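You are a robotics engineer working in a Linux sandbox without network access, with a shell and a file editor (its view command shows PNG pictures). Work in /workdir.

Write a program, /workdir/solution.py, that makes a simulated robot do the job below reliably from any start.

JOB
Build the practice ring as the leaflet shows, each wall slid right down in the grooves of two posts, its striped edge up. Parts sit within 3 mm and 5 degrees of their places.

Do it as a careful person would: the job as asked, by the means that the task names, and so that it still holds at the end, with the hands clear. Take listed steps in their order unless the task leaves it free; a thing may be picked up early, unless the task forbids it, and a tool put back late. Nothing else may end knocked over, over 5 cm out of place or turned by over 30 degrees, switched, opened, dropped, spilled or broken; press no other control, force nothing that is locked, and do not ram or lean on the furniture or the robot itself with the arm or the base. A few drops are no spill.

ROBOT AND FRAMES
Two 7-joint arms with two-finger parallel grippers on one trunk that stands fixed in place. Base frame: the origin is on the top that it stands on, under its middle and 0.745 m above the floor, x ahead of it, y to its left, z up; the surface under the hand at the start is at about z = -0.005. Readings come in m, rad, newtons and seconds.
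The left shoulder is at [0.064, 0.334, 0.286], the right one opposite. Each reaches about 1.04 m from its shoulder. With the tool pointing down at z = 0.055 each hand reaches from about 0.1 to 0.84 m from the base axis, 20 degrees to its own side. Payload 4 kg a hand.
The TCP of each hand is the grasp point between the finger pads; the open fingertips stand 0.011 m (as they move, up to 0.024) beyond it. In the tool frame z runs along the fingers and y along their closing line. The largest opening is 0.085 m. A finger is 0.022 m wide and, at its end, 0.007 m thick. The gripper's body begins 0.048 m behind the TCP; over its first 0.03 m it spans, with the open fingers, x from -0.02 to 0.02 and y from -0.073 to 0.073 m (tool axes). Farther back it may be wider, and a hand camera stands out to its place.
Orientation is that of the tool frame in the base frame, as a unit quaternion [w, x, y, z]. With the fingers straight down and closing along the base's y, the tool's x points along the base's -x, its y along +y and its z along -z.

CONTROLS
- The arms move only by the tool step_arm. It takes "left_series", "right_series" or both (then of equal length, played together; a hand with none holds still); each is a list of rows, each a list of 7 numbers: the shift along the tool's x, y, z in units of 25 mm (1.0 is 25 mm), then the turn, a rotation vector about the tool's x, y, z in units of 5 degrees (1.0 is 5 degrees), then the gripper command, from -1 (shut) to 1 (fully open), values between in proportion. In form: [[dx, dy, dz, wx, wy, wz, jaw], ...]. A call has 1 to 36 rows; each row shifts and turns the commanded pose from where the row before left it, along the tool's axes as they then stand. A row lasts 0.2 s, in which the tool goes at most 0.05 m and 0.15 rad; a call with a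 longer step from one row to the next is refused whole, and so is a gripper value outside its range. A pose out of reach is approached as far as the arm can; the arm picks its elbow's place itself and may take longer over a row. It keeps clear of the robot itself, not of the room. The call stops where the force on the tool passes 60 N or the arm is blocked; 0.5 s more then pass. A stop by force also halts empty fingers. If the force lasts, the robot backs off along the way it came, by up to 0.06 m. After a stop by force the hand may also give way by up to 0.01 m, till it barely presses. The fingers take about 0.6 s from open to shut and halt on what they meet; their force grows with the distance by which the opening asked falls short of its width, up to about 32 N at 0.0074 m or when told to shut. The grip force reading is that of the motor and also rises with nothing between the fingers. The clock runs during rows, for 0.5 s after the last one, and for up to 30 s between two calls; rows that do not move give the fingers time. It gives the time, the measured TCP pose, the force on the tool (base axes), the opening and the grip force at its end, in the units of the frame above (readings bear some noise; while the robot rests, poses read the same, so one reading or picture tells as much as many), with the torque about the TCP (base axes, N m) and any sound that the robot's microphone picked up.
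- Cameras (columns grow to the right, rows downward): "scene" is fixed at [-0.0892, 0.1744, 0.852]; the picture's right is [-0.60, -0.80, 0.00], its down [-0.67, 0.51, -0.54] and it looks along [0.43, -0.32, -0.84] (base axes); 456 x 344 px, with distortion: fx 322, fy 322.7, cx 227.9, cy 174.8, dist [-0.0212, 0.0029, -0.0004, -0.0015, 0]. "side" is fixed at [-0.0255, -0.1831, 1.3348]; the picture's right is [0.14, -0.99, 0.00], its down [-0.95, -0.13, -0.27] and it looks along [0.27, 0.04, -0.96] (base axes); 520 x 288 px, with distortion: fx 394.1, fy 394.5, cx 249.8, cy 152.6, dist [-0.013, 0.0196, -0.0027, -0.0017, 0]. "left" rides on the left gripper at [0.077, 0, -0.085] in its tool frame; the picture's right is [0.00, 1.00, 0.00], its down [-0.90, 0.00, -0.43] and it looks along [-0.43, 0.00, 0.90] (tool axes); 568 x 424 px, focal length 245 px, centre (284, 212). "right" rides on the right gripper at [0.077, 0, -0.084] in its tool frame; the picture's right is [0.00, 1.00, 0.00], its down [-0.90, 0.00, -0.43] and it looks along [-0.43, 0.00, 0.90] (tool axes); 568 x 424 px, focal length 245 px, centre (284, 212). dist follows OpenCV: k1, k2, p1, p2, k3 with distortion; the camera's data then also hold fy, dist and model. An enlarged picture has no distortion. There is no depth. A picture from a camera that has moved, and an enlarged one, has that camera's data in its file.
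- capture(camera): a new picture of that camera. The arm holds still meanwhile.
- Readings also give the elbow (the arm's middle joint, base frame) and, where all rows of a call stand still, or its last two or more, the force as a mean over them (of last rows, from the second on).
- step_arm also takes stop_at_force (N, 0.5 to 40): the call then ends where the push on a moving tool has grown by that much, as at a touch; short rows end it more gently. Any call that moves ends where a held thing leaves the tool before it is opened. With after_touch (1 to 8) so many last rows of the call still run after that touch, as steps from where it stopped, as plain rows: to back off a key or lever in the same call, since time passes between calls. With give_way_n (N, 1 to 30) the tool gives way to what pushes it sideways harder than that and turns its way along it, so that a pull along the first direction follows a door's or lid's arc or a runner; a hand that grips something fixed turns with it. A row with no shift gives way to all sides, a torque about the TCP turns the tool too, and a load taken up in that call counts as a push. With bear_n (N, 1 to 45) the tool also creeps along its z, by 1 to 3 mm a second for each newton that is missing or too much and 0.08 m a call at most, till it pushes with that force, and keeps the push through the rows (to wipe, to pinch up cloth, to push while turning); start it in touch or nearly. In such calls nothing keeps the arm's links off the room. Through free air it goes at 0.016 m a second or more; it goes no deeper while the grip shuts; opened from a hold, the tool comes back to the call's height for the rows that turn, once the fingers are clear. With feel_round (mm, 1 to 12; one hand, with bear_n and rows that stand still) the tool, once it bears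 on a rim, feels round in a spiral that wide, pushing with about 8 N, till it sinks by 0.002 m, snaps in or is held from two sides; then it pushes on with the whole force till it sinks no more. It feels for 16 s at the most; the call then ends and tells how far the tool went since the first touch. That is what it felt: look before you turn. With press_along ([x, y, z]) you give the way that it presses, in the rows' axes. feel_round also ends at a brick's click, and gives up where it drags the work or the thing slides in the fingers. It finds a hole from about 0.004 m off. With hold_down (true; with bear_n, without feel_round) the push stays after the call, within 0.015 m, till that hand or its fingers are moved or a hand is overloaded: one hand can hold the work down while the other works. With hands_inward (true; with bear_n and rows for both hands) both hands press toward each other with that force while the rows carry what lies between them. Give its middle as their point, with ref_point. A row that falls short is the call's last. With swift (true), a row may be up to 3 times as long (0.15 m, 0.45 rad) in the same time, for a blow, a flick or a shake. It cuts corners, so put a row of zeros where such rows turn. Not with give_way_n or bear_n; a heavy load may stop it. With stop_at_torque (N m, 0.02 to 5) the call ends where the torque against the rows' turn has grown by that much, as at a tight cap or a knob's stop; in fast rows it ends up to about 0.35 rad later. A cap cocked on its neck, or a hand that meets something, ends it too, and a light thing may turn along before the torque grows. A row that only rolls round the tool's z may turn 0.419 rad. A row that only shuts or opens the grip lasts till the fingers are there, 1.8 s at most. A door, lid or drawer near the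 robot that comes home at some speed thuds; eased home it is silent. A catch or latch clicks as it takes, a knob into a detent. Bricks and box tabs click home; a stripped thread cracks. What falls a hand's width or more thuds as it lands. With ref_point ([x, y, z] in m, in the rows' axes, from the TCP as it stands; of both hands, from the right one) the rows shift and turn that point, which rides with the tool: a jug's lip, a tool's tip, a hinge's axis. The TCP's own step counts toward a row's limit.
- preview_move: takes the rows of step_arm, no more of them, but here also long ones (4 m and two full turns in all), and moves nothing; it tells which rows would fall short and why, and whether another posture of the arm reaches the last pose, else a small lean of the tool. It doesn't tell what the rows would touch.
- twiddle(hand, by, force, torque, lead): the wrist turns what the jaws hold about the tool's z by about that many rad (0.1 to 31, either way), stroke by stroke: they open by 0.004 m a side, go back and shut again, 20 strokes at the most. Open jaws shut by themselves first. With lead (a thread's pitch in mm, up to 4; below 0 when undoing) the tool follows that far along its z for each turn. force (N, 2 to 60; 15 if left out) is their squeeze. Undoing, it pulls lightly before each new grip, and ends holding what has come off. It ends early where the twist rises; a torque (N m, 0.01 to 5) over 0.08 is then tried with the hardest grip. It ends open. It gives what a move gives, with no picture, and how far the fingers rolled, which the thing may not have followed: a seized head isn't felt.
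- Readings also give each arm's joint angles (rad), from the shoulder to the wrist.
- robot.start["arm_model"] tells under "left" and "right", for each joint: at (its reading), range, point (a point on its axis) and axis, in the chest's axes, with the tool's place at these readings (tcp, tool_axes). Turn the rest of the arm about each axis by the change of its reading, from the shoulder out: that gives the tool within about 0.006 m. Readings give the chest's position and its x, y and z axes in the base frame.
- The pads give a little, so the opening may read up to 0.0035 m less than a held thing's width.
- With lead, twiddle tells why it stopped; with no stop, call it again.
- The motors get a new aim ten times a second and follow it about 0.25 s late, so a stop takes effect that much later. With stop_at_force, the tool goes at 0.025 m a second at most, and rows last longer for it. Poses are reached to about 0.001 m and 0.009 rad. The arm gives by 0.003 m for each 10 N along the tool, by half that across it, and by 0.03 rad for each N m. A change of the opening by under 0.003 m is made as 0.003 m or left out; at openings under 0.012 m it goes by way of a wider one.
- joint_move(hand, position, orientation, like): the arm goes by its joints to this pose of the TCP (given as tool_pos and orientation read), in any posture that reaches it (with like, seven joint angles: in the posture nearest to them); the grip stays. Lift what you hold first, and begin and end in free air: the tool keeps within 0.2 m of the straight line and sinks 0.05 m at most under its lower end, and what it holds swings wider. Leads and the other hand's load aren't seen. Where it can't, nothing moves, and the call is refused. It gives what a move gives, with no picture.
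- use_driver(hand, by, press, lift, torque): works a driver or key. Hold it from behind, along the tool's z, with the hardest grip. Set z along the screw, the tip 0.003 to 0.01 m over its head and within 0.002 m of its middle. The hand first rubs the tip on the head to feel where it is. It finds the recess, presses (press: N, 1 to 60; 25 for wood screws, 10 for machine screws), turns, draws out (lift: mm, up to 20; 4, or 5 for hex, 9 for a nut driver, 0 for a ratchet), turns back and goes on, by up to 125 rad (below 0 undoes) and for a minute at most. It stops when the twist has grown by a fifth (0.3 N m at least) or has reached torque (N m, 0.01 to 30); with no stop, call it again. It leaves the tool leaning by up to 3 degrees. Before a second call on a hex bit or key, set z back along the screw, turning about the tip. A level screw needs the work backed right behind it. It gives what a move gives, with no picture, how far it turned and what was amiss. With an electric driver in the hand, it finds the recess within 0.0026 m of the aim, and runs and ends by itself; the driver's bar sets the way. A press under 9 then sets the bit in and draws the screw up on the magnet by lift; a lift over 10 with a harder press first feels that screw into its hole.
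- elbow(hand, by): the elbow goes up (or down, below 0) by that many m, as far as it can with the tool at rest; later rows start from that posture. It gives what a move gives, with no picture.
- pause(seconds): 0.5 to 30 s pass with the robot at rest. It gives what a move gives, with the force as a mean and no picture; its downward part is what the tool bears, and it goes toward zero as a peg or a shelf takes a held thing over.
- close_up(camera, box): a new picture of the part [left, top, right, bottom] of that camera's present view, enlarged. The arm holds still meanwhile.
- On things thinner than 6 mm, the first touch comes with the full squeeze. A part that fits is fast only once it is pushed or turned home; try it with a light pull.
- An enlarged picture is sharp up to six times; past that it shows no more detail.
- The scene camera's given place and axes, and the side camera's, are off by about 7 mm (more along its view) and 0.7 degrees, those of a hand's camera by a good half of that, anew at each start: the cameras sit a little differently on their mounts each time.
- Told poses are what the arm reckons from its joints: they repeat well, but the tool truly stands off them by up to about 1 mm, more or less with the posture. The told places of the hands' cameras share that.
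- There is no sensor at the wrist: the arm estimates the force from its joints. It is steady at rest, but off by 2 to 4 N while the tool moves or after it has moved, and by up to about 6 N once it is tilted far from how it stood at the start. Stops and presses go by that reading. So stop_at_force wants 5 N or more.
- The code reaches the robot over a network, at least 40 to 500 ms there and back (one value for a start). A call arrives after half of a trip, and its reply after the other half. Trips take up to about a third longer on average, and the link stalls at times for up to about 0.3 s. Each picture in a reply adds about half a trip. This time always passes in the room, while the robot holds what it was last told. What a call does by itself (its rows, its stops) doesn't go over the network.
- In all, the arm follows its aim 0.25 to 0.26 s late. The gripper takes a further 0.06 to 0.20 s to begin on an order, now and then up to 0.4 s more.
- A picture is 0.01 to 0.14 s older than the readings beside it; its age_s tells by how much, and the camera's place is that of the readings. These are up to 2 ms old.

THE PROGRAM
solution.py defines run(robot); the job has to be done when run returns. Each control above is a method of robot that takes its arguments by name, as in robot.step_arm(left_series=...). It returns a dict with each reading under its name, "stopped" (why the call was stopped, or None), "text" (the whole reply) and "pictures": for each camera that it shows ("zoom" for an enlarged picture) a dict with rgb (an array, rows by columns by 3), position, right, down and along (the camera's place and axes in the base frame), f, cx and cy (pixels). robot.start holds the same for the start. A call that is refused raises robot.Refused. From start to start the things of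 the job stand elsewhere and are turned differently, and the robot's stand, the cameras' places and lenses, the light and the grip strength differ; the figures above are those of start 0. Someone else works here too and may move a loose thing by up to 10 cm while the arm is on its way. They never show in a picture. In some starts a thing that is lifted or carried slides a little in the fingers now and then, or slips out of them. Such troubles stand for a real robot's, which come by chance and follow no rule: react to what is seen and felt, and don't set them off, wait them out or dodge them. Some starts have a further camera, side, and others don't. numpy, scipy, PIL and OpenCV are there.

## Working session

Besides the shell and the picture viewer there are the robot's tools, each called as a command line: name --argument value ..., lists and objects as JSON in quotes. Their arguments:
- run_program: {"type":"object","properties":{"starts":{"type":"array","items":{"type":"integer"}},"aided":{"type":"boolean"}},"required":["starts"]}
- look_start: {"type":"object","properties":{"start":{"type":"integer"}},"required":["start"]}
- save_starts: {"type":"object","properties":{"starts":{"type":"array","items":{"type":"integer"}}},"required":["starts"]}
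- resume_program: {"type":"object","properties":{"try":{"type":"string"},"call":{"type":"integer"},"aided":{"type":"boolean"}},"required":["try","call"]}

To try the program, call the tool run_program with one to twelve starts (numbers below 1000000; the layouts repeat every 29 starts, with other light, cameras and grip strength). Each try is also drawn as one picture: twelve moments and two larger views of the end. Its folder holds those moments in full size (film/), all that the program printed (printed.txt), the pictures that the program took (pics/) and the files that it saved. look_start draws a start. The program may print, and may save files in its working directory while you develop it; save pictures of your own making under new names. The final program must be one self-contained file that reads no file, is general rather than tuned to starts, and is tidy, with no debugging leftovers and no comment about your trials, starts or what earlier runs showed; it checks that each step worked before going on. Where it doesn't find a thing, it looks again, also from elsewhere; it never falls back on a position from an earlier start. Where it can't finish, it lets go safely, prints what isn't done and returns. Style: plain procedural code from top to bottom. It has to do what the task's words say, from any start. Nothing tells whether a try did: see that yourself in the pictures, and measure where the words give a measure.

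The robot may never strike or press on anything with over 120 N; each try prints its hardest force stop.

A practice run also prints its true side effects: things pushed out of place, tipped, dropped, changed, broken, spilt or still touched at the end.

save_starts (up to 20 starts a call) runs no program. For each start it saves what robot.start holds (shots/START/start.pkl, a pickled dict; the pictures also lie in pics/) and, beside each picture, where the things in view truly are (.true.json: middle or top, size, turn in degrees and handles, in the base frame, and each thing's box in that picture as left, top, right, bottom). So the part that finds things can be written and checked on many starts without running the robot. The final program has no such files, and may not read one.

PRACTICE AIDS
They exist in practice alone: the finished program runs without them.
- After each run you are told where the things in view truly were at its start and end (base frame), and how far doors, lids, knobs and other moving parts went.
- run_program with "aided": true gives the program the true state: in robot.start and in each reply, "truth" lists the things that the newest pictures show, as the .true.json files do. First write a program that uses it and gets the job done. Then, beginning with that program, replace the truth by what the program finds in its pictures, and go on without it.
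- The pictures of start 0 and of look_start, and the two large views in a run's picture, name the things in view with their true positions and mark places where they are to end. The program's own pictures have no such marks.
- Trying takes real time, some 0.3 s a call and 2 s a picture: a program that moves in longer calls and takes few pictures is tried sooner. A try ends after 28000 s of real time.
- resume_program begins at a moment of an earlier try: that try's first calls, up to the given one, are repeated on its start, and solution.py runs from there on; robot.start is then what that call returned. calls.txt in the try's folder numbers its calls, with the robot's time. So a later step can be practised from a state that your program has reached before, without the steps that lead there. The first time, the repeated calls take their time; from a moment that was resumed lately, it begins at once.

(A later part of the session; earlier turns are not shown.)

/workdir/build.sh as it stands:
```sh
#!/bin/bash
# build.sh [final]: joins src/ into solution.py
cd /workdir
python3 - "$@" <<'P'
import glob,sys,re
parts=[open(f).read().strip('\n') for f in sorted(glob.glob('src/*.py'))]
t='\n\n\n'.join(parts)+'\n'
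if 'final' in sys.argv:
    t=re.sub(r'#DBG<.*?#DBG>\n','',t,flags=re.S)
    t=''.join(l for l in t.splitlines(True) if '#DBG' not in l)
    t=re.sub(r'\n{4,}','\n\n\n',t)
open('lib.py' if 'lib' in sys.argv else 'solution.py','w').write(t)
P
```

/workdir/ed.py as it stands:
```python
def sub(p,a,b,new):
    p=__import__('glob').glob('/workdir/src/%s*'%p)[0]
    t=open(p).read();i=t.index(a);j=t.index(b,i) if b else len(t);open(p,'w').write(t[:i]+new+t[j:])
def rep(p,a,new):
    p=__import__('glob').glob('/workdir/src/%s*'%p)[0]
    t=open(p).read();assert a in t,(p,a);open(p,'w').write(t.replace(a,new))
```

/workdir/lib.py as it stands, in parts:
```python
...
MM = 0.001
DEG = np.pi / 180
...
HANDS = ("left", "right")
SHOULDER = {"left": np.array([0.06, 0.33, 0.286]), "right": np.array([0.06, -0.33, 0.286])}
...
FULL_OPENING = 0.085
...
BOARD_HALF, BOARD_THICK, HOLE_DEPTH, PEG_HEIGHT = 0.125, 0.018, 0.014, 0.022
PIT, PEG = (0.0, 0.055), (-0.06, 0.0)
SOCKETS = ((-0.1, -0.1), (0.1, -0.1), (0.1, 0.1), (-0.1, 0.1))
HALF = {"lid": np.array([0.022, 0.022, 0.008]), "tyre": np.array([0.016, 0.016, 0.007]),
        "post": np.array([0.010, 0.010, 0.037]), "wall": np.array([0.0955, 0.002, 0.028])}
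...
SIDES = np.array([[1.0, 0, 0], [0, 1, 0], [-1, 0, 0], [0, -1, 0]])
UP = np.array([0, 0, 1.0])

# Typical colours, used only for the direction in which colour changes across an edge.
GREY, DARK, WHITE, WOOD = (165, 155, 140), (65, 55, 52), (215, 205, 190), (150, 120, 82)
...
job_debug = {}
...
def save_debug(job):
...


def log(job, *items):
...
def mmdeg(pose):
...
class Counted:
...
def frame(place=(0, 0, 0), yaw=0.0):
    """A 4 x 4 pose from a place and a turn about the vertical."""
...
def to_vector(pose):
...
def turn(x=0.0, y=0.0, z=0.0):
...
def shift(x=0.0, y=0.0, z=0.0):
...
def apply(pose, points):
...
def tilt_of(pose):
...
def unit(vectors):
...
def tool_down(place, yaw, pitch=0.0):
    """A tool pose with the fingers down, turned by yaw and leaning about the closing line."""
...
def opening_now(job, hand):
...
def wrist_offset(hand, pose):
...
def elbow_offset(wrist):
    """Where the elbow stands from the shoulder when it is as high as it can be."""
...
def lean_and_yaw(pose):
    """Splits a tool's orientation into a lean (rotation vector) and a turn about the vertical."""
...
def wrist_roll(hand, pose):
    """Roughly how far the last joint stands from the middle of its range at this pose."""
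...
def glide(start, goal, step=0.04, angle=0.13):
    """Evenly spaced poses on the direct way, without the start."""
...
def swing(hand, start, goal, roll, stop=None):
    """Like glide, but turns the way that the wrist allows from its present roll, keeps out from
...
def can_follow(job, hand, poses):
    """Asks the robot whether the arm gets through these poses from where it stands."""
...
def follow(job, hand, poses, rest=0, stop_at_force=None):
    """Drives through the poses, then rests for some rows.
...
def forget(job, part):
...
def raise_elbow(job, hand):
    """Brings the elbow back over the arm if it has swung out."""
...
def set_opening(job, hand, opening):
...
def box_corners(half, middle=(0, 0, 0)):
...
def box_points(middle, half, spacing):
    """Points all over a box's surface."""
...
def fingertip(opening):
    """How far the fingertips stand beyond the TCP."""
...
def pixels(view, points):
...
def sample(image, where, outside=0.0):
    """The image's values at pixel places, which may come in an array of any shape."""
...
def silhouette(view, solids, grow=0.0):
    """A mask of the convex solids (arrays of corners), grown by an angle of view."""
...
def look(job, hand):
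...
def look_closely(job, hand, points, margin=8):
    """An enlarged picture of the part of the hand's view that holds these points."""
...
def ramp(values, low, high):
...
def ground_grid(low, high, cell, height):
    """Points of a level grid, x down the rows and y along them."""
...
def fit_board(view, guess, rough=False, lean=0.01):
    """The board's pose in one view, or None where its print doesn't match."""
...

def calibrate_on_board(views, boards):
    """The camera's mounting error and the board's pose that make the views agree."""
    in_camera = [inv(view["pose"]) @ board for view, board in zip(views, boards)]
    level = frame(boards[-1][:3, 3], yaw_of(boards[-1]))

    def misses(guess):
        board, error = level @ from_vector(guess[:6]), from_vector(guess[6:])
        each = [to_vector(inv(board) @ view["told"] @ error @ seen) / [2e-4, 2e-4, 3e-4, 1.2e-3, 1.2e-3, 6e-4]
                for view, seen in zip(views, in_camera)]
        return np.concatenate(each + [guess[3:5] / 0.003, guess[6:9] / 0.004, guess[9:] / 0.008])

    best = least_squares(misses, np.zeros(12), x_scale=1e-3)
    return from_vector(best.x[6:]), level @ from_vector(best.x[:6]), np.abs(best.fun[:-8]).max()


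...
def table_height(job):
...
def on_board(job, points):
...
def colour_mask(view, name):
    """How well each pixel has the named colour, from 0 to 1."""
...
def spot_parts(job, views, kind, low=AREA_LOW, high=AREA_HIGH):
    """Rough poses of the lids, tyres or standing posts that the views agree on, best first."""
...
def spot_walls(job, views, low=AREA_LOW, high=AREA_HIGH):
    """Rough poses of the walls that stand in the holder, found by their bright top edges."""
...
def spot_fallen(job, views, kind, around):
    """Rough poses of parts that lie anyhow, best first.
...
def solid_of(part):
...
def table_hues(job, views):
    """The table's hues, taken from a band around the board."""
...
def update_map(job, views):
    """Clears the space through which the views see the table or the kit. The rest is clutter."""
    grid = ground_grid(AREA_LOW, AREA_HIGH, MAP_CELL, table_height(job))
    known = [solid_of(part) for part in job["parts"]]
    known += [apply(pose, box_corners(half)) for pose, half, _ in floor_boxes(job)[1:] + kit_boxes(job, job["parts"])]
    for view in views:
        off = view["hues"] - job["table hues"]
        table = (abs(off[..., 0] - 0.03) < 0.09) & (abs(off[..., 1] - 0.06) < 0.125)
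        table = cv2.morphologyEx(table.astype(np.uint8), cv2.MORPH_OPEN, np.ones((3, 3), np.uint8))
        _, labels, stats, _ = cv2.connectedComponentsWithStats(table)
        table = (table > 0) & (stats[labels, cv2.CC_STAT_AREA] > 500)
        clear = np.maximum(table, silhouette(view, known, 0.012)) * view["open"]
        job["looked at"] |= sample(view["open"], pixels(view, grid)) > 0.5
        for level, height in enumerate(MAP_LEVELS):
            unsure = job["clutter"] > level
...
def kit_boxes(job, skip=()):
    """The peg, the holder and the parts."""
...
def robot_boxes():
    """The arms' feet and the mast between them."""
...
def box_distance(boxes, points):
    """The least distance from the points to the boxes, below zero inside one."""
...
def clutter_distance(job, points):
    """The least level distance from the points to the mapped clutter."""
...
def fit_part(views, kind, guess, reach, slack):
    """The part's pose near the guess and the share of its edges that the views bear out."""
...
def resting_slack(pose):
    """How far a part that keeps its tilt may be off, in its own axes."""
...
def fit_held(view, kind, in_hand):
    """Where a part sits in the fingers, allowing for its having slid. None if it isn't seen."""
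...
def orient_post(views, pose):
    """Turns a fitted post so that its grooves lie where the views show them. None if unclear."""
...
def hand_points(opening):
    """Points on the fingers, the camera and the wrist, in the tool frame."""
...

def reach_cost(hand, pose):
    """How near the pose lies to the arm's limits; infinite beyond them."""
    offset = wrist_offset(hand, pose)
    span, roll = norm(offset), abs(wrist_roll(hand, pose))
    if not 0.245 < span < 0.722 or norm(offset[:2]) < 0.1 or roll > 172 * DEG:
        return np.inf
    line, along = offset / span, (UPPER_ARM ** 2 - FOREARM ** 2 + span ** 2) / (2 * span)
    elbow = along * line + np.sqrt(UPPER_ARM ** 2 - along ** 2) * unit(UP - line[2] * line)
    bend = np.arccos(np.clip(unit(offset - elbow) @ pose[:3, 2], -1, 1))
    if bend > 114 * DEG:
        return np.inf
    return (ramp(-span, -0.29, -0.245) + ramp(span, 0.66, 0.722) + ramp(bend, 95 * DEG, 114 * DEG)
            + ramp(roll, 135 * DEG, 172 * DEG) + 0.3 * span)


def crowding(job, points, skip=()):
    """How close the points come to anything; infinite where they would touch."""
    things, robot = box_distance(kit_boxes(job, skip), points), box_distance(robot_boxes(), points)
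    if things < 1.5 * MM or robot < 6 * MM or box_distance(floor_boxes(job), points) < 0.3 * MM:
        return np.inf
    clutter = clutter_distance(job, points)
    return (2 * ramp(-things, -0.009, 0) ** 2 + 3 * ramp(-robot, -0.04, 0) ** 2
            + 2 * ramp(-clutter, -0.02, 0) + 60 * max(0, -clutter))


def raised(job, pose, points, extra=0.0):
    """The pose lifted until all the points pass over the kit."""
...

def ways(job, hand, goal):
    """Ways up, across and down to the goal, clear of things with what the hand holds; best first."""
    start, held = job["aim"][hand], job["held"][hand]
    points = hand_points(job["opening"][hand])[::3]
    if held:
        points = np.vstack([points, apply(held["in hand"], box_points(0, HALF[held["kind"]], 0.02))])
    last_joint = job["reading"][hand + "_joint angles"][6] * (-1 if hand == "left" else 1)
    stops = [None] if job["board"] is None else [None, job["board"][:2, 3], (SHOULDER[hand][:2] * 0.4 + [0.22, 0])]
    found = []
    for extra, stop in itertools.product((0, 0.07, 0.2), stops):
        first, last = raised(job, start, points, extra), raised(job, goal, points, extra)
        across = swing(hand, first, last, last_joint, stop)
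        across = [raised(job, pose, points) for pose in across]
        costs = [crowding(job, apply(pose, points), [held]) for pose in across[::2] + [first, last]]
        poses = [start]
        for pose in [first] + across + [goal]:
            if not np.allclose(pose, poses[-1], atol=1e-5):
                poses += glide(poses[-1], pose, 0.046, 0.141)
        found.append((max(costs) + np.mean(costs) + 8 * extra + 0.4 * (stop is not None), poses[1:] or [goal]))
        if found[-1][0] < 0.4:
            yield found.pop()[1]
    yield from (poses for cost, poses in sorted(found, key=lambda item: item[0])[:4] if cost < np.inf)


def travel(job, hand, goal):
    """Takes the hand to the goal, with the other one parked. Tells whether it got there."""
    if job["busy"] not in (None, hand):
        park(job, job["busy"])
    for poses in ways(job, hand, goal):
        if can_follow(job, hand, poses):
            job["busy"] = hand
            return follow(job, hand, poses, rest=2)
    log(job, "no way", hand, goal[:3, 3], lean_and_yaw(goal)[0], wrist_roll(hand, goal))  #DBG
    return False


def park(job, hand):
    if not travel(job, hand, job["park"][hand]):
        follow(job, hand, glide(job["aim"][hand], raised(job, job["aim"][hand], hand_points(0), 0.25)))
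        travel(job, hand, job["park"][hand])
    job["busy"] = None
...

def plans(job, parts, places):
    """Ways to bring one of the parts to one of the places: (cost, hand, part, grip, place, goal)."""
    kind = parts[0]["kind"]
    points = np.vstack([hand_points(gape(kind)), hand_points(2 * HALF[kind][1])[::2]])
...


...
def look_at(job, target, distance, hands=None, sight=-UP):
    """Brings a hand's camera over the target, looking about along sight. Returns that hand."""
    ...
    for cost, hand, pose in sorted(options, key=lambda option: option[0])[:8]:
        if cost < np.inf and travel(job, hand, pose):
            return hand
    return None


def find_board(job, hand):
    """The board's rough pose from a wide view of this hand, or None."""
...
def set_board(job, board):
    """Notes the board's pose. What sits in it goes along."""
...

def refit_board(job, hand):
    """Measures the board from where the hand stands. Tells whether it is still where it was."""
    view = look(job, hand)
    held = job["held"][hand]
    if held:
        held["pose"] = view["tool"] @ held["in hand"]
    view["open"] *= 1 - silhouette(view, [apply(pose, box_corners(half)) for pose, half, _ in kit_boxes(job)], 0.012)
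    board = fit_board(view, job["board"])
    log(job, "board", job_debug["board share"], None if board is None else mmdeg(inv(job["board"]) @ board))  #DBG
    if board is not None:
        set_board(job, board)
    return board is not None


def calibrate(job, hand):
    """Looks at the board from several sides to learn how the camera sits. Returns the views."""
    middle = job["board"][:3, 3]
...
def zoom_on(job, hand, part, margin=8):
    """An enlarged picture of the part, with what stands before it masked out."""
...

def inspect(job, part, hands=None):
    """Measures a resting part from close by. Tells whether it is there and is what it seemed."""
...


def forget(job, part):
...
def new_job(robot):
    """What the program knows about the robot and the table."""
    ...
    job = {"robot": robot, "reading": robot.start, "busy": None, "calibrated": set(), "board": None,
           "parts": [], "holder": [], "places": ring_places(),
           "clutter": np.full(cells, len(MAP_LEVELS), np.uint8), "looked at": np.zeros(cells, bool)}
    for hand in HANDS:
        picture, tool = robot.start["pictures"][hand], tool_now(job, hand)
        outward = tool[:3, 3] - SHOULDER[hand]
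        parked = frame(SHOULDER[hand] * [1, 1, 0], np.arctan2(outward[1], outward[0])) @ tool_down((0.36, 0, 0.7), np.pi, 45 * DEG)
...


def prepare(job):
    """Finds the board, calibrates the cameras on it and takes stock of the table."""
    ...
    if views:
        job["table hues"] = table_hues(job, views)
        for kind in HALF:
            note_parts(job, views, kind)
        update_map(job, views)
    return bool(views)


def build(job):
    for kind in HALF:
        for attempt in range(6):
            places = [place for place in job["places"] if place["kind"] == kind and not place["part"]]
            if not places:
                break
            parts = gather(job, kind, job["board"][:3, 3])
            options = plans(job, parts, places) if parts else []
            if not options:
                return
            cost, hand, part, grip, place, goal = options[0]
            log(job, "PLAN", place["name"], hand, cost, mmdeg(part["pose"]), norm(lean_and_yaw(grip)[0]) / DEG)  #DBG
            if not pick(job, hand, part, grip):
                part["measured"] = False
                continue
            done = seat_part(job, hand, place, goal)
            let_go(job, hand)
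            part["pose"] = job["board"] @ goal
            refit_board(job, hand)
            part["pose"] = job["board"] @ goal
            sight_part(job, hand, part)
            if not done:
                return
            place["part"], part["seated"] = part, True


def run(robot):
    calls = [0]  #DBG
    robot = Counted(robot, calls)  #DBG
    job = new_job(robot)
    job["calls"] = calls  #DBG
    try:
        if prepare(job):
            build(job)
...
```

View /workdir/v/a.png

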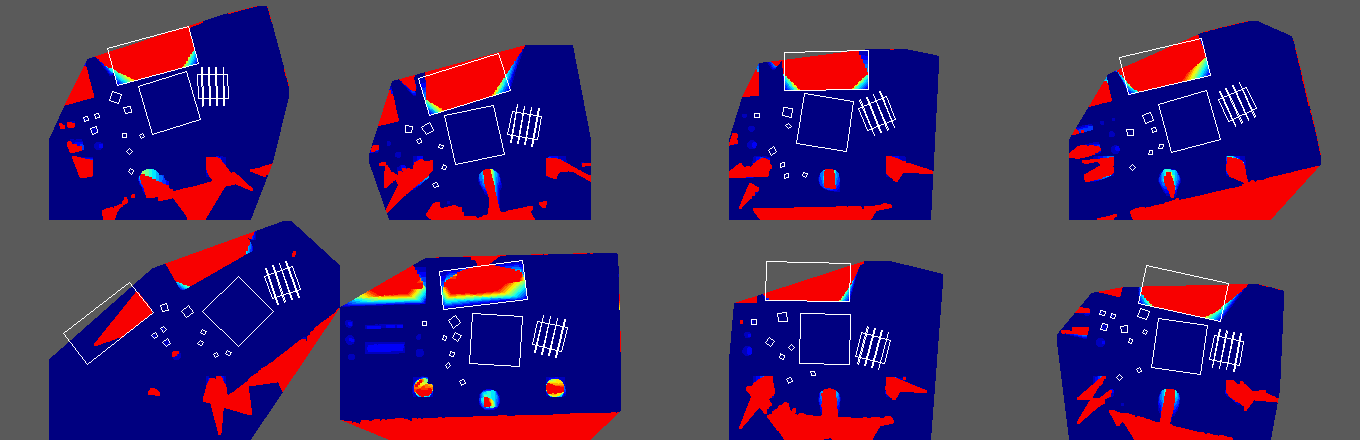

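```bash
cd /workdir && python3 - <<'E'
from ed import *
sub('60','def reach_cost','def crowding','''def arm_cost(job, hand, pose):
    """How close the arm's links come to the mast and the room's walls."""
    wrist = wrist_offset(hand, pose)
    elbow = elbow_offset(wrist)
    links = SHOULDER[hand] + np.vstack([np.linspace(0.5 * elbow, elbow, 6), np.linspace(elbow, wrist, 9)])
    mast = box_distance(robot_boxes()[:3], links)
    return np.inf if mast < 0.065 else 3 * ramp(-mast, -0.13, -0.06) + 50 * max(0, 0.1 - clutter_distance(job, links + 0.06 * UP))


def reach_cost(job, hand, pose):
    """How near the pose lies to the arm's limits; infinite beyond them."""
    wrist = wrist_offset(hand, pose)
    span, roll = norm(wrist), abs(wrist_roll(hand, pose))
    bend = np.arccos(np.clip(unit(wrist - elbow_offset(wrist)) @ pose[:3, 2], -1, 1))
    if not 0.245 < span < 0.722 or norm(wrist[:2]) < 0.1 or roll > 168 * DEG or bend > 114 * DEG:
        return np.inf
    return (ramp(-span, -0.29, -0.245) + ramp(span, 0.66, 0.722) + ramp(bend, 95 * DEG, 114 * DEG)
            + ramp(roll, 135 * DEG, 168 * DEG) + 0.3 * span + arm_cost(job, hand, pose))


''')
rep('60','''    clutter = clutter_distance(job, points)
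    return''','''    clutter = clutter_distance(job, points)
    return''')
sub('60','def ways',None,'''def ways(job, hand, goal):
    """Ways up, across and down to the goal, clear of things with what the hand holds; best first."""
    start, held = job["aim"][hand], job["held"][hand]
    points = hand_points(held["width"] if held else job["opening"][hand])[::3]
    if held:
        points = np.vstack([points, apply(held["in hand"], box_points(0, HALF[held["kind"]], 0.02))])
    last_joint = job["reading"][hand + "_joint angles"][6] * (-1 if hand == "left" else 1)
    stops = [None] if job["board"] is None else [None, job["board"][:2, 3], SHOULDER[hand][:2] * 0.4 + [0.22, 0]]
    found = []
    for extra, stop in itertools.product((0, 0.07, 0.2), stops):
        first, last = raised(job, start, points, extra), raised(job, goal, points, extra)
        across = [raised(job, pose, points) for pose in swing(hand, first, last, last_joint, stop)]
        costs = [crowding(job, apply(pose, points), [held]) + arm_cost(job, hand, pose) for pose in across[::2] + [last]]
        poses = [start]
        for pose in [first] + across + [goal]:
            if not np.allclose(pose, poses[-1], atol=1e-5):
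                poses += glide(poses[-1], pose, 0.046 if max(costs) < 2 else 0.02, 0.141)
        found.append((max(costs) + np.mean(costs) + 8 * extra + 0.4 * (stop is not None), poses[1:] or [goal]))
        if found[-1][0] < 0.4:
            yield found.pop()[1]
    yield from (poses for cost, poses in sorted(found, key=lambda item: item[0])[:4] if cost < 12)


def travel(job, hand, goal):
    """Takes the hand to the goal, with the other one parked. Tells whether it got there."""
    if job["busy"] not in (None, hand):
        park(job, job["busy"])
    poses = next((way for way in ways(job, hand, goal) if can_follow(job, hand, way)), None)
    if poses is None:
        log(job, "no way", hand, goal[:3, 3], lean_and_yaw(goal)[0], wrist_roll(hand, goal))  #DBG
        return False
    job["busy"] = hand
    for stage in np.array_split(poses, np.ceil(len(poses) / 16)):
        start = job["aim"][hand]
        if not follow(job, hand, stage, rest=2):
            if "left the tool" not in str(job["reading"]["stopped"]):
                follow(job, hand, glide(job["aim"][hand], start, 0.015)[:3])
            return False
        raise_elbow(job, hand)
    return True


def park(job, hand):
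    if not travel(job, hand, job["park"][hand]):
        follow(job, hand, glide(job["aim"][hand], raised(job, job["aim"][hand], hand_points(0), 0.2), 0.015), stop_at_force=20)
        travel(job, hand, job["park"][hand])
    job["busy"] = None


# ---------------------------------------------------------------- choosing grips and places

def tip_places(kind, pitch):
    """Where the fingertips may end on a part at this pitch: along, up and what speaks against it."""
    slant, side = abs(np.sin(pitch)), np.sign(pitch)
    if kind == "post":
        standing = [(-0.016 * np.sin(pitch), 0.02 - 0.016 * np.cos(pitch), 0)]
        lying = [(-side * (0.008 - 0.011 * np.cos(pitch)), up, 0.2 + 20 * abs(up - 0.006)) for up in (0.006, 0.022, -0.014)]
        return standing * int(abs(pitch) < 50 * DEG) + lying * int(abs(pitch) > 40 * DEG)
    if abs(pitch) > 50 * DEG:
        return [] if kind == "wall" else [(0, 0, 0)]
    if kind == "wall":
        return [(along, 0.002 + 0.024 * slant, 30 * abs(along + 0.012)) for along in (-0.012, -0.04, 0.03)]
    return [(0, (-0.005 if kind == "tyre" else -0.003) + 0.011 * slant, 0)]


def grips(kind, flipped):
    """Ways to hold a part: the tool's pose in its frame, the width held and a cost."""
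    found = []
    flips = (0, np.pi) if flipped else (0,)
    for flip, yaw in itertools.product(flips, np.arange(0, 360, {"tyre": 30, "wall": 180}.get(kind, 90)) * DEG):
        for pitch in np.array([0, -12, 12, -24, 24, -36, 36, -48, 48, -60, 60, -90, 90]) * DEG:
            for along, up, cost in tip_places(kind, pitch):
                found.append((turn(x=flip) @ frame(yaw=yaw) @ tool_down((along, 0, up), 0, pitch), 2 * HALF[kind][1], cost))
        if kind == "post":
            found += [(frame(yaw=yaw) @ tool_down((-0.006, 0, 0), 0, np.pi / 2) @ turn(z=roll), 2 * HALF[kind][2], 1)
                      for roll in (-np.pi / 2, np.pi / 2)]
    return [{"pose": tips @ shift(z=-fingertip(width)), "width": width, "cost": cost} for tips, width, cost in found]


def gape(width):
    """The opening with which the fingers pass round a part."""
    return min(width + 0.013, FULL_OPENING)


def hold_cost(job, hand, tool, width, part, known):
    """What speaks against coming down to this tool pose and leaving it again."""
    beside = part["real"] and norm(part["pose"][:3, 3] - tool[:3, 3]) < 0.14
    key = (hand, width, beside and id(part), *(tool.round(4) + 0.0).ravel())
    if width not in known:
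        known[width] = np.vstack([hand_points(gape(width)), hand_points(width)[::2]])
    if key not in known:
        lean = np.pi - tilt_of(tool)
        cost = np.inf if lean > 62 * DEG else (lean / (30 * DEG)) ** 2 + reach_cost(job, hand, tool)
        if cost < np.inf:
            around = apply(tool, known[width])
            cost += crowding(job, np.vstack([around, around[::3] + 0.04 * UP, around[::3] + 0.09 * UP]), [part] * int(beside))
            cost += 0.1 * reach_cost(job, hand, shift(z=0.07) @ tool)
            cost += 4 * sum(hand == other and norm(to_vector(inv(pose) @ tool) / np.repeat([0.02, 0.3], 3)) < 1
                            for other, pose in job["failed"])
        known[key] = cost if cost < 11 else np.inf
    return known[key]


def plans(job, parts, places, known):
    """Ways to bring one of the parts to one of the places, cheapest first."""
    kind = parts[0]["kind"]
    turns = np.arange(0, 360, {"lid": 90, "tyre": 30, "post": 360, "wall": 180}[kind]) * DEG
    flipped = any(part["pose"][2, 2] < -0.3 for part in parts)
    found = []
    for part in parts:
        loose = [(other["pose"], HALF[other["kind"]], 0) for other in job["parts"] if not other["seated"] and other is not part]
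        free = [place for place in places
                if box_distance(loose, apply(job["board"] @ place["pose"], box_points(0, HALF[kind], 0.01))) > 2 * MM]
        for hand, grip in itertools.product(sorted(job["calibrated"]), grips(kind, flipped)):
            picking = grip["cost"] + hold_cost(job, hand, part["pose"] @ grip["pose"], grip["width"], part, known)
            for place, spin in itertools.product(free, turns if picking < np.inf else []):
                goal = place["pose"] @ frame(yaw=spin)
                tool = job["board"] @ shift(z=place["let go"]) @ goal @ grip["pose"]
                cost = picking + hold_cost(job, hand, tool, grip["width"], part, known) + place["then"]
                cost += 0.1 * (hand != job["busy"]) + (place["entry"] > 0) * ((np.pi - tilt_of(tool)) / (36 * DEG)) ** 4
                if cost < np.inf:
                    found.append({"cost": cost, "hand": hand, "part": part, "grip": grip, "place": place, "goal": goal, "tool": tool})
    return sorted(found, key=lambda plan: plan["cost"])


def new_place(name, kind, pose, entry=0.0, let_go=0.0):
    """A place in the board's frame. Coming from above, the part meets its seat entry metres
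    before it is home, and the fingers open let_go metres before."""
    return {"name": name, "kind": kind, "pose": pose, "entry": entry, "let go": let_go, "then": 0, "part": None}


def ring_places():
    """Where the parts belong, in the leaflet's order."""
    places = [new_place("the lid", "lid", frame((*PIT, HALF["lid"][2] - HOLE_DEPTH)), HOLE_DEPTH, 0.01),
              new_place("the tyre", "tyre", frame((*PEG, HALF["tyre"][2])), PEG_HEIGHT)]
    for k, corner in enumerate(SOCKETS):
        places.append(new_place(f"post {k + 1}", "post", frame((*corner, HALF["post"][2] - HOLE_DEPTH), k * np.pi / 2), HOLE_DEPTH))
    for k in range(4):
        pose = frame(yaw=k * np.pi / 2) @ shift(0, SOCKETS[0][1], HALF["wall"][2])
        places.append(new_place(f"wall {k + 1}", "wall", pose, 2 * HALF["post"][2] - HOLE_DEPTH))
    return places


def rest_places(job, kind, upright):
    """Places where a part can be set down, upright or on its side, to be gripped anew."""
    if kind == "wall":
        return [new_place(None, kind, inv(job["board"]) @ slot, 0.015) for slot in job["holder"] if upright]
    spots = np.array([(0.065, -0.01, 0.03), (0.03, -0.085, 0.03), (-0.055, 0.055, 0.03), (0.05, 0.04, 0.03)])
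    x, y, _ = max(spots, key=lambda spot: min(0.039, box_distance(kit_boxes(job), apply(job["board"], [spot]))))
    tips = [np.eye(4)] if upright else [turn(y=np.pi / 2) @ frame(yaw=k * np.pi / 2) for k in range(4 if kind == "post" else 1)]
    return [new_place(None, kind, frame((x, y, HALF[kind][2 if upright else 0]), yaw * DEG) @ tip)
            for tip in tips for yaw in range(0, 360 if kind == "post" or not upright else 90, 45)]


def choose(job, parts, places):
    """The next move: a part to its place or, where that is awkward, to a rest on the way there."""
    known, kind, goals = {}, parts[0]["kind"], list(places)
    options = plans(job, parts, places, known)
    best = [[next((plan for plan in options if plan["part"] is part and plan["place"] is place), {"cost": 30})
             for place in places] for part in parts]
    pairs = zip(*linear_sum_assignment([[plan["cost"] for plan in row] for row in best]))
    plan = min((best[row][column] for row, column in pairs), key=lambda plan: plan["cost"])
    for upright, worth_it in ((True, 3.5), (False, 9)):
        if plan["cost"] < worth_it:
            break
        rests = rest_places(job, kind, upright)
        for rest in rests:
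            onward = plans(job, [{"kind": kind, "pose": job["board"] @ rest["pose"], "real": False}], goals, known)
            rest["then"] = 1.5 + onward[0]["cost"] if onward else np.inf
        goals += rests
        plan = next(iter(plans(job, parts, goals, known)), plan)
    return plan if "hand" in plan else None
''')
rep('70','reach_cost(hand, pose)','reach_cost(job, hand, pose)')
rep('70','''[:8]:
        if cost < np.inf and''','''[:6]:
        if cost < 7 and''')
sub('70','def refit_board','def calibrate','''def refit_board(job, hand):
    """Measures the board from where the hand stands. Tells whether it was seen."""
    view = look(job, hand)
    view["open"] *= 1 - silhouette(view, [apply(pose, box_corners(half)) for pose, half, _ in kit_boxes(job)], 0.012)
    board = fit_board(view, job["board"])
    if board is None:
        board = fit_board(view, job["board"], rough=True)
    if board is None:
        board = find_board(job, hand)
    log(job, "board", job_debug["board share"], None if board is None else mmdeg(inv(job["board"]) @ board))  #DBG
    if board is not None:
        set_board(job, board)
    return board is not None


''')
sub('70','def inspect',None,'''def stands_upright(part):
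    return part["pose"][2, 2] > 0.995


def settle(kind, views, pose):
    """Of the poses with the same outline, the one that the part's markings bear out, or None."""
    if kind == "post":
        return orient_post(views, pose)
    if kind == "lid":
        def green(option):
            top = apply(option, HALF[kind][2] * UP)
            return sum(float(sample(colour_mask(view, "green"), pixels(view, [top]))[0]) - 0.4
                       for view in views if unit(view["pose"][:3, 3] - top) @ option[:3, 2] > 0.25)
        return max((pose, pose @ turn(x=np.pi)), key=green)
    if pose[2, 2] < 0:
        pose = pose @ turn(x=np.pi)
    if kind == "tyre" and pose[2, 2] < 0.995:
        return pose @ frame(yaw=np.arctan2(pose[2, 1], pose[2, 0]))
    return pose


def inspect(job, part):
    """Measures a resting part from close by. Tells whether it is there and is what it seemed."""
    kind, views, hands = part["kind"], [], None
    upright = stands_upright(part)
    for sight in SIGHTS[:3 if upright else 4]:
        hand = look_at(job, part["pose"][:3, 3], 0.26 if kind == "wall" else 0.21, hands, sight)
        if hand is None:
            continue
        hands = [hand]
        views.append(zoom_on(job, hand, part, 20))
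        update_map(job, [look(job, hand)])
        if not upright and len(views) < 3:
            continue
        if kind == "wall":
            guesses = [part["pose"] @ shift(x=along * MM) for along in (0, -9, 9, -18, 18, -27, 27)]
        else:
            guesses = [part["pose"] @ frame(yaw=yaw * DEG) for yaw in range(0, 90, 18)]
        if kind == "lid" and not upright:
            guesses = [settle(kind, views, guess) for guess in guesses]
        slack = resting_slack(part["pose"]) if upright else np.repeat([5 * MM, 0.2], 3)
        pose, share = max((fit_part(views, kind, guess, 6 * MM, slack) for guess in guesses), key=lambda fit: fit[1])
        log(job, "inspect", kind, hand, len(views), share, mmdeg(pose))  #DBG
        pose = settle(kind, views, pose) if share > (0.75 if len(views) == 1 else 0.6) else None
        if pose is not None:
            part["pose"] = pose
            return True
        if share < 0.35:
            break
    return False


def parts_of(job, kind):
    return [part for part in job["parts"] if part["kind"] == kind]


def lacking(job, kind):
    return sum(place["kind"] == kind for place in job["places"]) - sum(part["measured"] for part in parts_of(job, kind))


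def note_part(job, kind, pose):
    """Adds a part that may be there, unless one is known at that place."""
    if box_distance([(part["pose"], HALF[kind], 0) for part in parts_of(job, kind)], pose[None, :3, 3]) > 6 * MM:
        job["parts"].append({"kind": kind, "pose": pose, "real": False, "measured": False, "seated": False})
        log(job, "noted", kind, mmdeg(pose))  #DBG


def note_upright(job, views, kind):
    for pose in spot_walls(job, views) if kind == "wall" else spot_parts(job, views, kind):
        note_part(job, kind, pose)


def inspect_noted(job, kind):
    """Measures the parts that need it and drops those that aren't there."""
    for part in parts_of(job, kind):
        if part["measured"]:
            continue
        if lacking(job, kind) and inspect(job, part):
            part["measured"] = part["real"] = True
            if kind == "wall" and stands_upright(part) and not on_board(job, part["pose"][:3, 3]):
                job["holder"] = [slot for slot in job["holder"] if norm((slot - part["pose"])[:2, 3]) > 0.02] + [part["pose"]]
        else:
            forget(job, part)


def survey(job, spot):
    """Wide views of a spot on the table from several sides."""
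    views, hands = [], None
    for sight in SIGHTS:
        hand = look_at(job, np.r_[spot, table_height(job)], 0.38, hands, sight)
        if hand:
            hands = [hand]
            views.append(look(job, hand))
    return views


def gather(job, kind):
    """Searches, further and further out, until all parts of this kind are found and measured."""
    inspect_noted(job, kind)
    start = job["last seen"].get(kind, job["board"][:2, 3])
    spots = start + ground_grid((-0.44, -0.44), (0.45, 0.45), 0.22, 0).reshape(-1, 3)[:, :2]
    for spot in spots[np.argsort(norm(spots - start, axis=1))]:
        if not lacking(job, kind):
            break
        if spot[0] < -0.05 or clutter_distance(job, np.array([[*spot, 0.2]])) < -0.04:
            continue
        views = survey(job, spot)
        if len(views) < 2:
            continue
        note_upright(job, views, kind)
        update_map(job, views)
        inspect_noted(job, kind)
        for pose in spot_fallen(job, views, kind, spot)[:4 + lacking(job, kind)] if lacking(job, kind) else []:
            log(job, "fallen", kind, job_debug["scores"])  #DBG
            note_part(job, kind, pose)
            inspect_noted(job, kind)
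        update_map(job, views)
    return not lacking(job, kind)
''')
rep('00','''UP = np.array([0, 0, 1.0])
''','''UP = np.array([0, 0, 1.0])
SIGHTS = np.array([[0, 0, -1], [0.54, 0, -0.84], [-0.15, 0.52, -0.84], [-0.15, -0.52, -0.84]])
''')
sub('90','        job["table hues"]',None,'''        job["table hues"] = table_hues(job, views)
        for kind in HALF:
            note_upright(job, views, kind)
        update_map(job, views)
    return bool(views)


def build(job):
    """Fills the places in the leaflet's order, then checks them all once more."""
    for _ in range(40):
        if all(place["part"] for place in job["places"]) and all(check_ring(job)):
            return
        kind = next(place["kind"] for place in job["places"] if not place["part"])
        if not all(gather(job, each) for each in HALF):
            return
        plan = choose(job, [part for part in parts_of(job, kind) if not part["seated"]],
                      [place for place in job["places"] if place["kind"] == kind and not place["part"]])
        if plan is None:
            log(job, "NO PLAN")  #DBG
            return
        log(job, "PLAN", kind, plan["place"]["name"], plan["hand"], plan["cost"], mmdeg(plan["part"]["pose"]), round(norm(lean_and_yaw(plan["grip"]["pose"])[0]) / DEG))  #DBG
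        carry_out(job, plan)


def run(robot):
    calls = [0]  #DBG
    robot = Counted(robot, calls)  #DBG
    job = new_job(robot)
    job["calls"] = calls  #DBG
    try:
        if prepare(job):
            build(job)
    except robot.Refused as refusal:
        print("The robot refused a call:", refusal)
    finally:  #DBG
        save_debug(job)  #DBG
    if job["busy"]:
        put_down(job, job["busy"])
        park(job, job["busy"])
    missing = [place["name"] for place in job["places"] if not place["part"]]
    print("Not in place: " + ", ".join(missing) if missing else "The ring is built.")
    save_debug(job)  #DBG
''')
rep('90','"places": ring_places(),','"places": ring_places(), "failed": [], "last seen": {},')
rep('90','''    for hand in HANDS:
        follow(job''','''    for hand in HANDS:
        raise_elbow(job, hand)
        follow(job''')
E
cat > src/80_handle.py <<'E'
# ---------------------------------------------------------------- handling the parts

#DBG<
def wrench(job, hand):
    return np.r_[job["reading"][hand + "_wrist_force"], job["reading"][hand + "_moment"]]
#DBG>


def sight_part(job, hand, part):
    """Measures a resting part from where the hand stands. Returns the view, or None if it is gone."""
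    view = zoom_on(job, hand, part, 14)
    pose, share = fit_part([view], part["kind"], part["pose"], 3 * MM, resting_slack(part["pose"]))
    log(job, "sight", part["kind"], share, mmdeg(inv(part["pose"]) @ pose))  #DBG
    if share < 0.55:
        return None
    part["pose"], part["in hand"] = pose, inv(view["tool"]) @ pose
    return view


def lift(job, hand):
    """Takes the hand straight up until it and what it holds are clear of the kit."""
    points, held = hand_points(job["opening"][hand]), job["held"][hand]
    if held:
        points = np.vstack([points, apply(held["in hand"], box_corners(HALF[held["kind"]]))])
    return follow(job, hand, glide(job["aim"][hand], raised(job, job["aim"][hand], points), 0.012), rest=1)


def let_go(job, hand):
    part = job["held"][hand]
    if part:
        job["held"][hand], part["measured"] = None, False
        set_opening(job, hand, gape(part["width"]))
        lift(job, hand)


def measure_held(job, hand):
    """Looks whether the part has slid since it was gripped. Tells whether its place is known."""
    part = job["held"][hand]
    if part["kind"] == "wall":
        return True
    view = look_closely(job, hand, np.vstack([solid_of(part), solid_of(part) - 0.02 * UP]), 10)
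    view["open"][:] = 1
    seen = fit_held(view, part["kind"], part.get("seen in hand", part["in hand"]))
    log(job, "held", *job_debug.pop("held", [None]))  #DBG
    if seen is None:
        return False
    slide = seen @ inv(part.setdefault("seen in hand", seen))
    corners = apply(part["in hand"], box_corners(HALF[part["kind"]]))
    if norm(apply(slide, corners) - corners, axis=1).max() > 1.2 * MM:
        part["in hand"], part["seen in hand"] = slide @ part["in hand"], seen
        part["pose"] = view["tool"] @ part["in hand"]
    return True


def pick(job, plan):
    """Grips the part, if it is still where it was seen, and lifts it. Tells whether that worked."""
    hand, part, grip = plan["hand"], plan["part"], plan["grip"]
    job["opening"][hand] = gape(grip["width"])
    if not travel(job, hand, raised(job, part["pose"] @ grip["pose"], hand_points(job["opening"][hand]))):
        job["failed"].append((hand, part["pose"] @ grip["pose"]))
        return False
    if not any(can_follow(job, hand, way) for way in ways(job, hand, plan["tool"])):
        job["failed"].append((hand, plan["tool"]))
        return False
    part["measured"] = False
    if not sight_part(job, hand, part):
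        return False
    tool = part["pose"] @ grip["pose"]
    down = glide(job["aim"][hand], tool, 0.01)
    if not (can_follow(job, hand, down) and follow(job, hand, down, rest=2, stop_at_force=9)):
        job["failed"].append((hand, tool))
    elif sight_part(job, hand, part) and norm((part["pose"] @ grip["pose"] - tool)[:3, 3]) < 3 * MM:
        set_opening(job, hand, 0)
        log(job, "gripped", opening_now(job, hand), wrench(job, hand))  #DBG
        if abs(opening_now(job, hand) - grip["width"]) < 2.5 * MM:
            if not sight_part(job, hand, part):
                part["in hand"] = inv(grip["pose"])
            job["held"][hand], part["width"] = part, grip["width"]
            part.pop("seen in hand", None)
            measure_held(job, hand)
            return lift(job, hand) and measure_held(job, hand)
        job["failed"].append((hand, tool))
        set_opening(job, hand, gape(grip["width"]))
    lift(job, hand)
    return False


def bring(job, hand, pose, step, stop_at_force=None):
    """Moves the held part straight toward a pose in the board's frame.

    Returns how far above that pose it ends, which is infinite if it has slipped out.
    """
    part = job["held"][hand]
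    if part:
        goal = job["board"] @ pose @ inv(part["in hand"])
        follow(job, hand, glide(job["aim"][hand], goal, step), rest=2, stop_at_force=stop_at_force)
        log(job, "bring", (pose[:3, 3] * 1000).round(1), "off", mmdeg(inv(job["board"] @ pose) @ part["pose"]), wrench(job, hand))  #DBG
    return (part["pose"] - job["board"] @ pose)[2, 3] if job["held"][hand] else np.inf


def feed_in(job, plan):
    """Lines the held part up by sight and lowers it by feel. Tells whether it went home."""
    hand, part, place, goal = plan["hand"], plan["part"], plan["place"], plan["goal"]
    entry = place["entry"]
    over = shift(z=entry + 0.028) @ goal
    if not travel(job, hand, job["board"] @ over @ inv(part["in hand"])):
        return False
    for aside in np.array([(0, 0), (0, 0), (0, 0.9), (0, -0.9), (1, 0), (-1, 0), (0, 1.8), (0, -1.8), (2, 0), (-2, 0)]) * MM:
        if not (job["held"][hand] and measure_held(job, hand)):
            return False
        refit_board(job, hand)
        aim = goal @ shift(*aside)
        if not entry:
            return bring(job, hand, shift(z=-MM) @ aim, 1.5 * MM, 7) < 8 * MM
        if (bring(job, hand, shift(z=entry + 3 * MM) @ aim, 3 * MM, 7) < 1.6 * MM
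                and bring(job, hand, shift(z=entry - 3.5 * MM) @ aim, 1.2 * MM, 7) < 1.6 * MM):
            if place["let go"]:
                return True
            left = bring(job, hand, shift(z=-2 * MM) @ aim, 2.5 * MM, 10)
            if left < min(0.5 * entry, 0.026):
                return True
        bring(job, hand, over, 8 * MM)
    return False


def put_down(job, hand):
    """Sets down what the hand still holds, on a free spot if it gets there."""
    part = job["held"][hand]
    if not part:
        return
    tools = [job["board"] @ place["pose"] @ spin @ inv(part["in hand"]) for upright in (True, False)
             for place in free_places(job, part, rest_places(job, part["kind"], upright)) for spin in (np.eye(4), frame(yaw=np.pi))]
    known = {}
    for tool in sorted(tools, key=lambda tool: hold_cost(job, hand, tool, part["width"], part, known))[:4]:
        if not job["held"][hand] or travel(job, hand, shift(z=0.04) @ tool):
            break
    if job["held"][hand]:
        fall = solid_of(part)[:, 2].min() - table_height(job)
        follow(job, hand, glide(job["aim"][hand], shift(z=-fall) @ job["aim"][hand], 1.5 * MM), stop_at_force=7)
        let_go(job, hand)


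def misfit(job, hand, place):
    """The pose of the part at this place, seen from where the hand stands, against its proper one."""
    part = place["part"]
    refit_board(job, hand)
    part["pose"] = proper = job["board"] @ place["pose"]
    view = zoom_on(job, hand, part, 20)
    slack = {"lid": (1, 1, 3, 80, 80, 30), "tyre": (0.5, 0.5, 3, 10, 10, 0), "post": (0.5, 0.5, 3, 2, 2, 30),
             "wall": (0.5, 0.01, 3, 0.1, 30, 0.1)}[part["kind"]]
    fits = [fit_part([view], part["kind"], shift(z=high * MM) @ proper, 3 * MM, np.array(slack) / 1000) for high in (0, 3, 6, 10)]
    pose, share = fits[0] if fits[0][1] > 0.6 else max(fits, key=lambda fit: fit[1])
    log(job, "misfit", place["name"], share, mmdeg(inv(proper) @ pose))  #DBG
    return inv(proper) @ pose if share > 0.4 else None


def press_home(job, hand, place, off):
    """Presses with the fingertips on the side of the part that stands highest."""
    half = HALF[place["kind"]]
    spot = np.r_[half[:2] * np.clip(20 * off[2, :2], -0.6, 0.6) * (place["kind"] in ("lid", "wall")), half[2]]
    opening = job["opening"][hand] = 0.016 if place["kind"] == "tyre" else 0
    tools = [job["board"] @ place["pose"] @ tool_down(spot, k * np.pi / 2) @ shift(z=-fingertip(opening)) for k in range(4)]
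    tool = min(tools, key=lambda tool: hold_cost(job, hand, shift(z=0.006) @ tool, opening, place["part"], {}))
    if travel(job, hand, shift(z=0.03) @ tool):
        follow(job, hand, glide(job["aim"][hand], shift(z=-3 * MM) @ tool, 1.5 * MM), stop_at_force=12)
        lift(job, hand)


def is_home(off):
    return off is not None and norm(off[:3, 3]) < 1.8 * MM and norm(to_vector(off)[3:]) < 3.5 * DEG


def check_place(job, hand, place):
    """Makes sure that the part sits right, pressing it home if need be. Else it counts as loose."""
    part, proper = place["part"], job["board"] @ place["pose"]
    part["seated"] = part["measured"] = True
    part["pose"] = proper
    if part["kind"] != "wall" and is_home(misfit(job, hand, place)):
        return True
    outward = unit((proper - job["board"])[:3, 3] * [1, 1, 0])
    for slant in (0.7, -0.7, 0.5):
        hand = look_at(job, proper[:3, 3], 0.25, [hand], unit(slant * outward - UP)) or hand
        off = misfit(job, hand, place)
        if is_home(off):
            return True
        if off is not None and slant != 0.5:
            press_home(job, hand, place, off)
    place["part"], part["seated"], part["measured"] = None, False, False
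    return False


def check_ring(job):
    """Looks the finished ring over. Tells for each place whether its part sits right."""
    hand = look_at(job, job["board"][:3, 3], 0.26) or job["busy"]
    doubtful = [place for place in job["places"] if not is_home(misfit(job, hand, place))]
    return [check_place(job, hand, place) for place in doubtful]


def carry_out(job, plan):
    hand, place = plan["hand"], plan["place"]
    if pick(job, plan) and feed_in(job, plan):
        let_go(job, hand)
        if place["name"]:
            place["part"] = plan["part"]
            check_place(job, hand, place)
    elif job["held"][hand]:
        job["failed"].append((hand, plan["tool"]))
        put_down(job, hand)
E
python3 - <<'E'
from ed import *
sub('60','        loose = [(other','        for hand, grip in','        free = free_places(job, part, places)\n')
rep('60','def plans','''def free_places(job, part, places):
    """The places on which no other loose part lies."""
    loose = [(other["pose"], HALF[other["kind"]], 0) for other in job["parts"] if not other["seated"] and other is not part]
    points = box_points(0, HALF[part["kind"]], 0.01)
    return [place for place in places if box_distance(loose, apply(job["board"] @ place["pose"], points)) > 2 * MM]


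def plans''')
rep('70','''        points = hand_points(job["opening"][hand])[::3]
''','''        job["opening"][hand] = FULL_OPENING
        points = hand_points(FULL_OPENING)[::3]
''')
E
cat > rs.py <<'E'
# rs.py run : short summary of each start's log
import sys,glob,re
for d in sorted(glob.glob(f'runs/{int(sys.argv[1]):03d}_start*'),key=lambda d:int(d.split('start')[1])):
    L=open(d+'/log.txt').read().splitlines();pr=open(d+'/printed.txt').read().strip()[-70:]
    print('==',d.split('start')[1],pr,'| plans',sum('PLAN' in l for l in L),'calls',L[-1].split()[0]);n=0
    for l in L:
        w=l.split();show=re.search('LOST|NO PLAN|no way|preview|PLAN \w+ None|blocked|held None|DROP',l)
        m=re.search(r'\[(.*?)\]',l);v=[float(x) for x in m.group(1).replace(',','').split()] if m and w[2] in('held','misfit') else None
        if w[2]=='short' and 'changed by as much' not in l and 'left the tool' not in l: show=True
        if w[2]=='sight' and float(w[4])<0.55: show=True
        if w[2]=='board' and 'None' in l: show=True
        if w[2]=='held' and v and max(map(abs,v))>1: show=True
        if w[2]=='misfit' and (float(w[5])<0.5 or max(map(abs,v[:3]))>1.3 or max(map(abs,v[3:]))>3): show=True
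        if show:
            n+=1
            if n<=int(sys.argv[2] if len(sys.argv)>2 else 8): print('  ',w[0],' '.join(w[2:])[:170])
E
./build.sh; ./build.sh lib; python3 -m pyflakes lib.py 2>/dev/null | head
```

```text
(no output)
```

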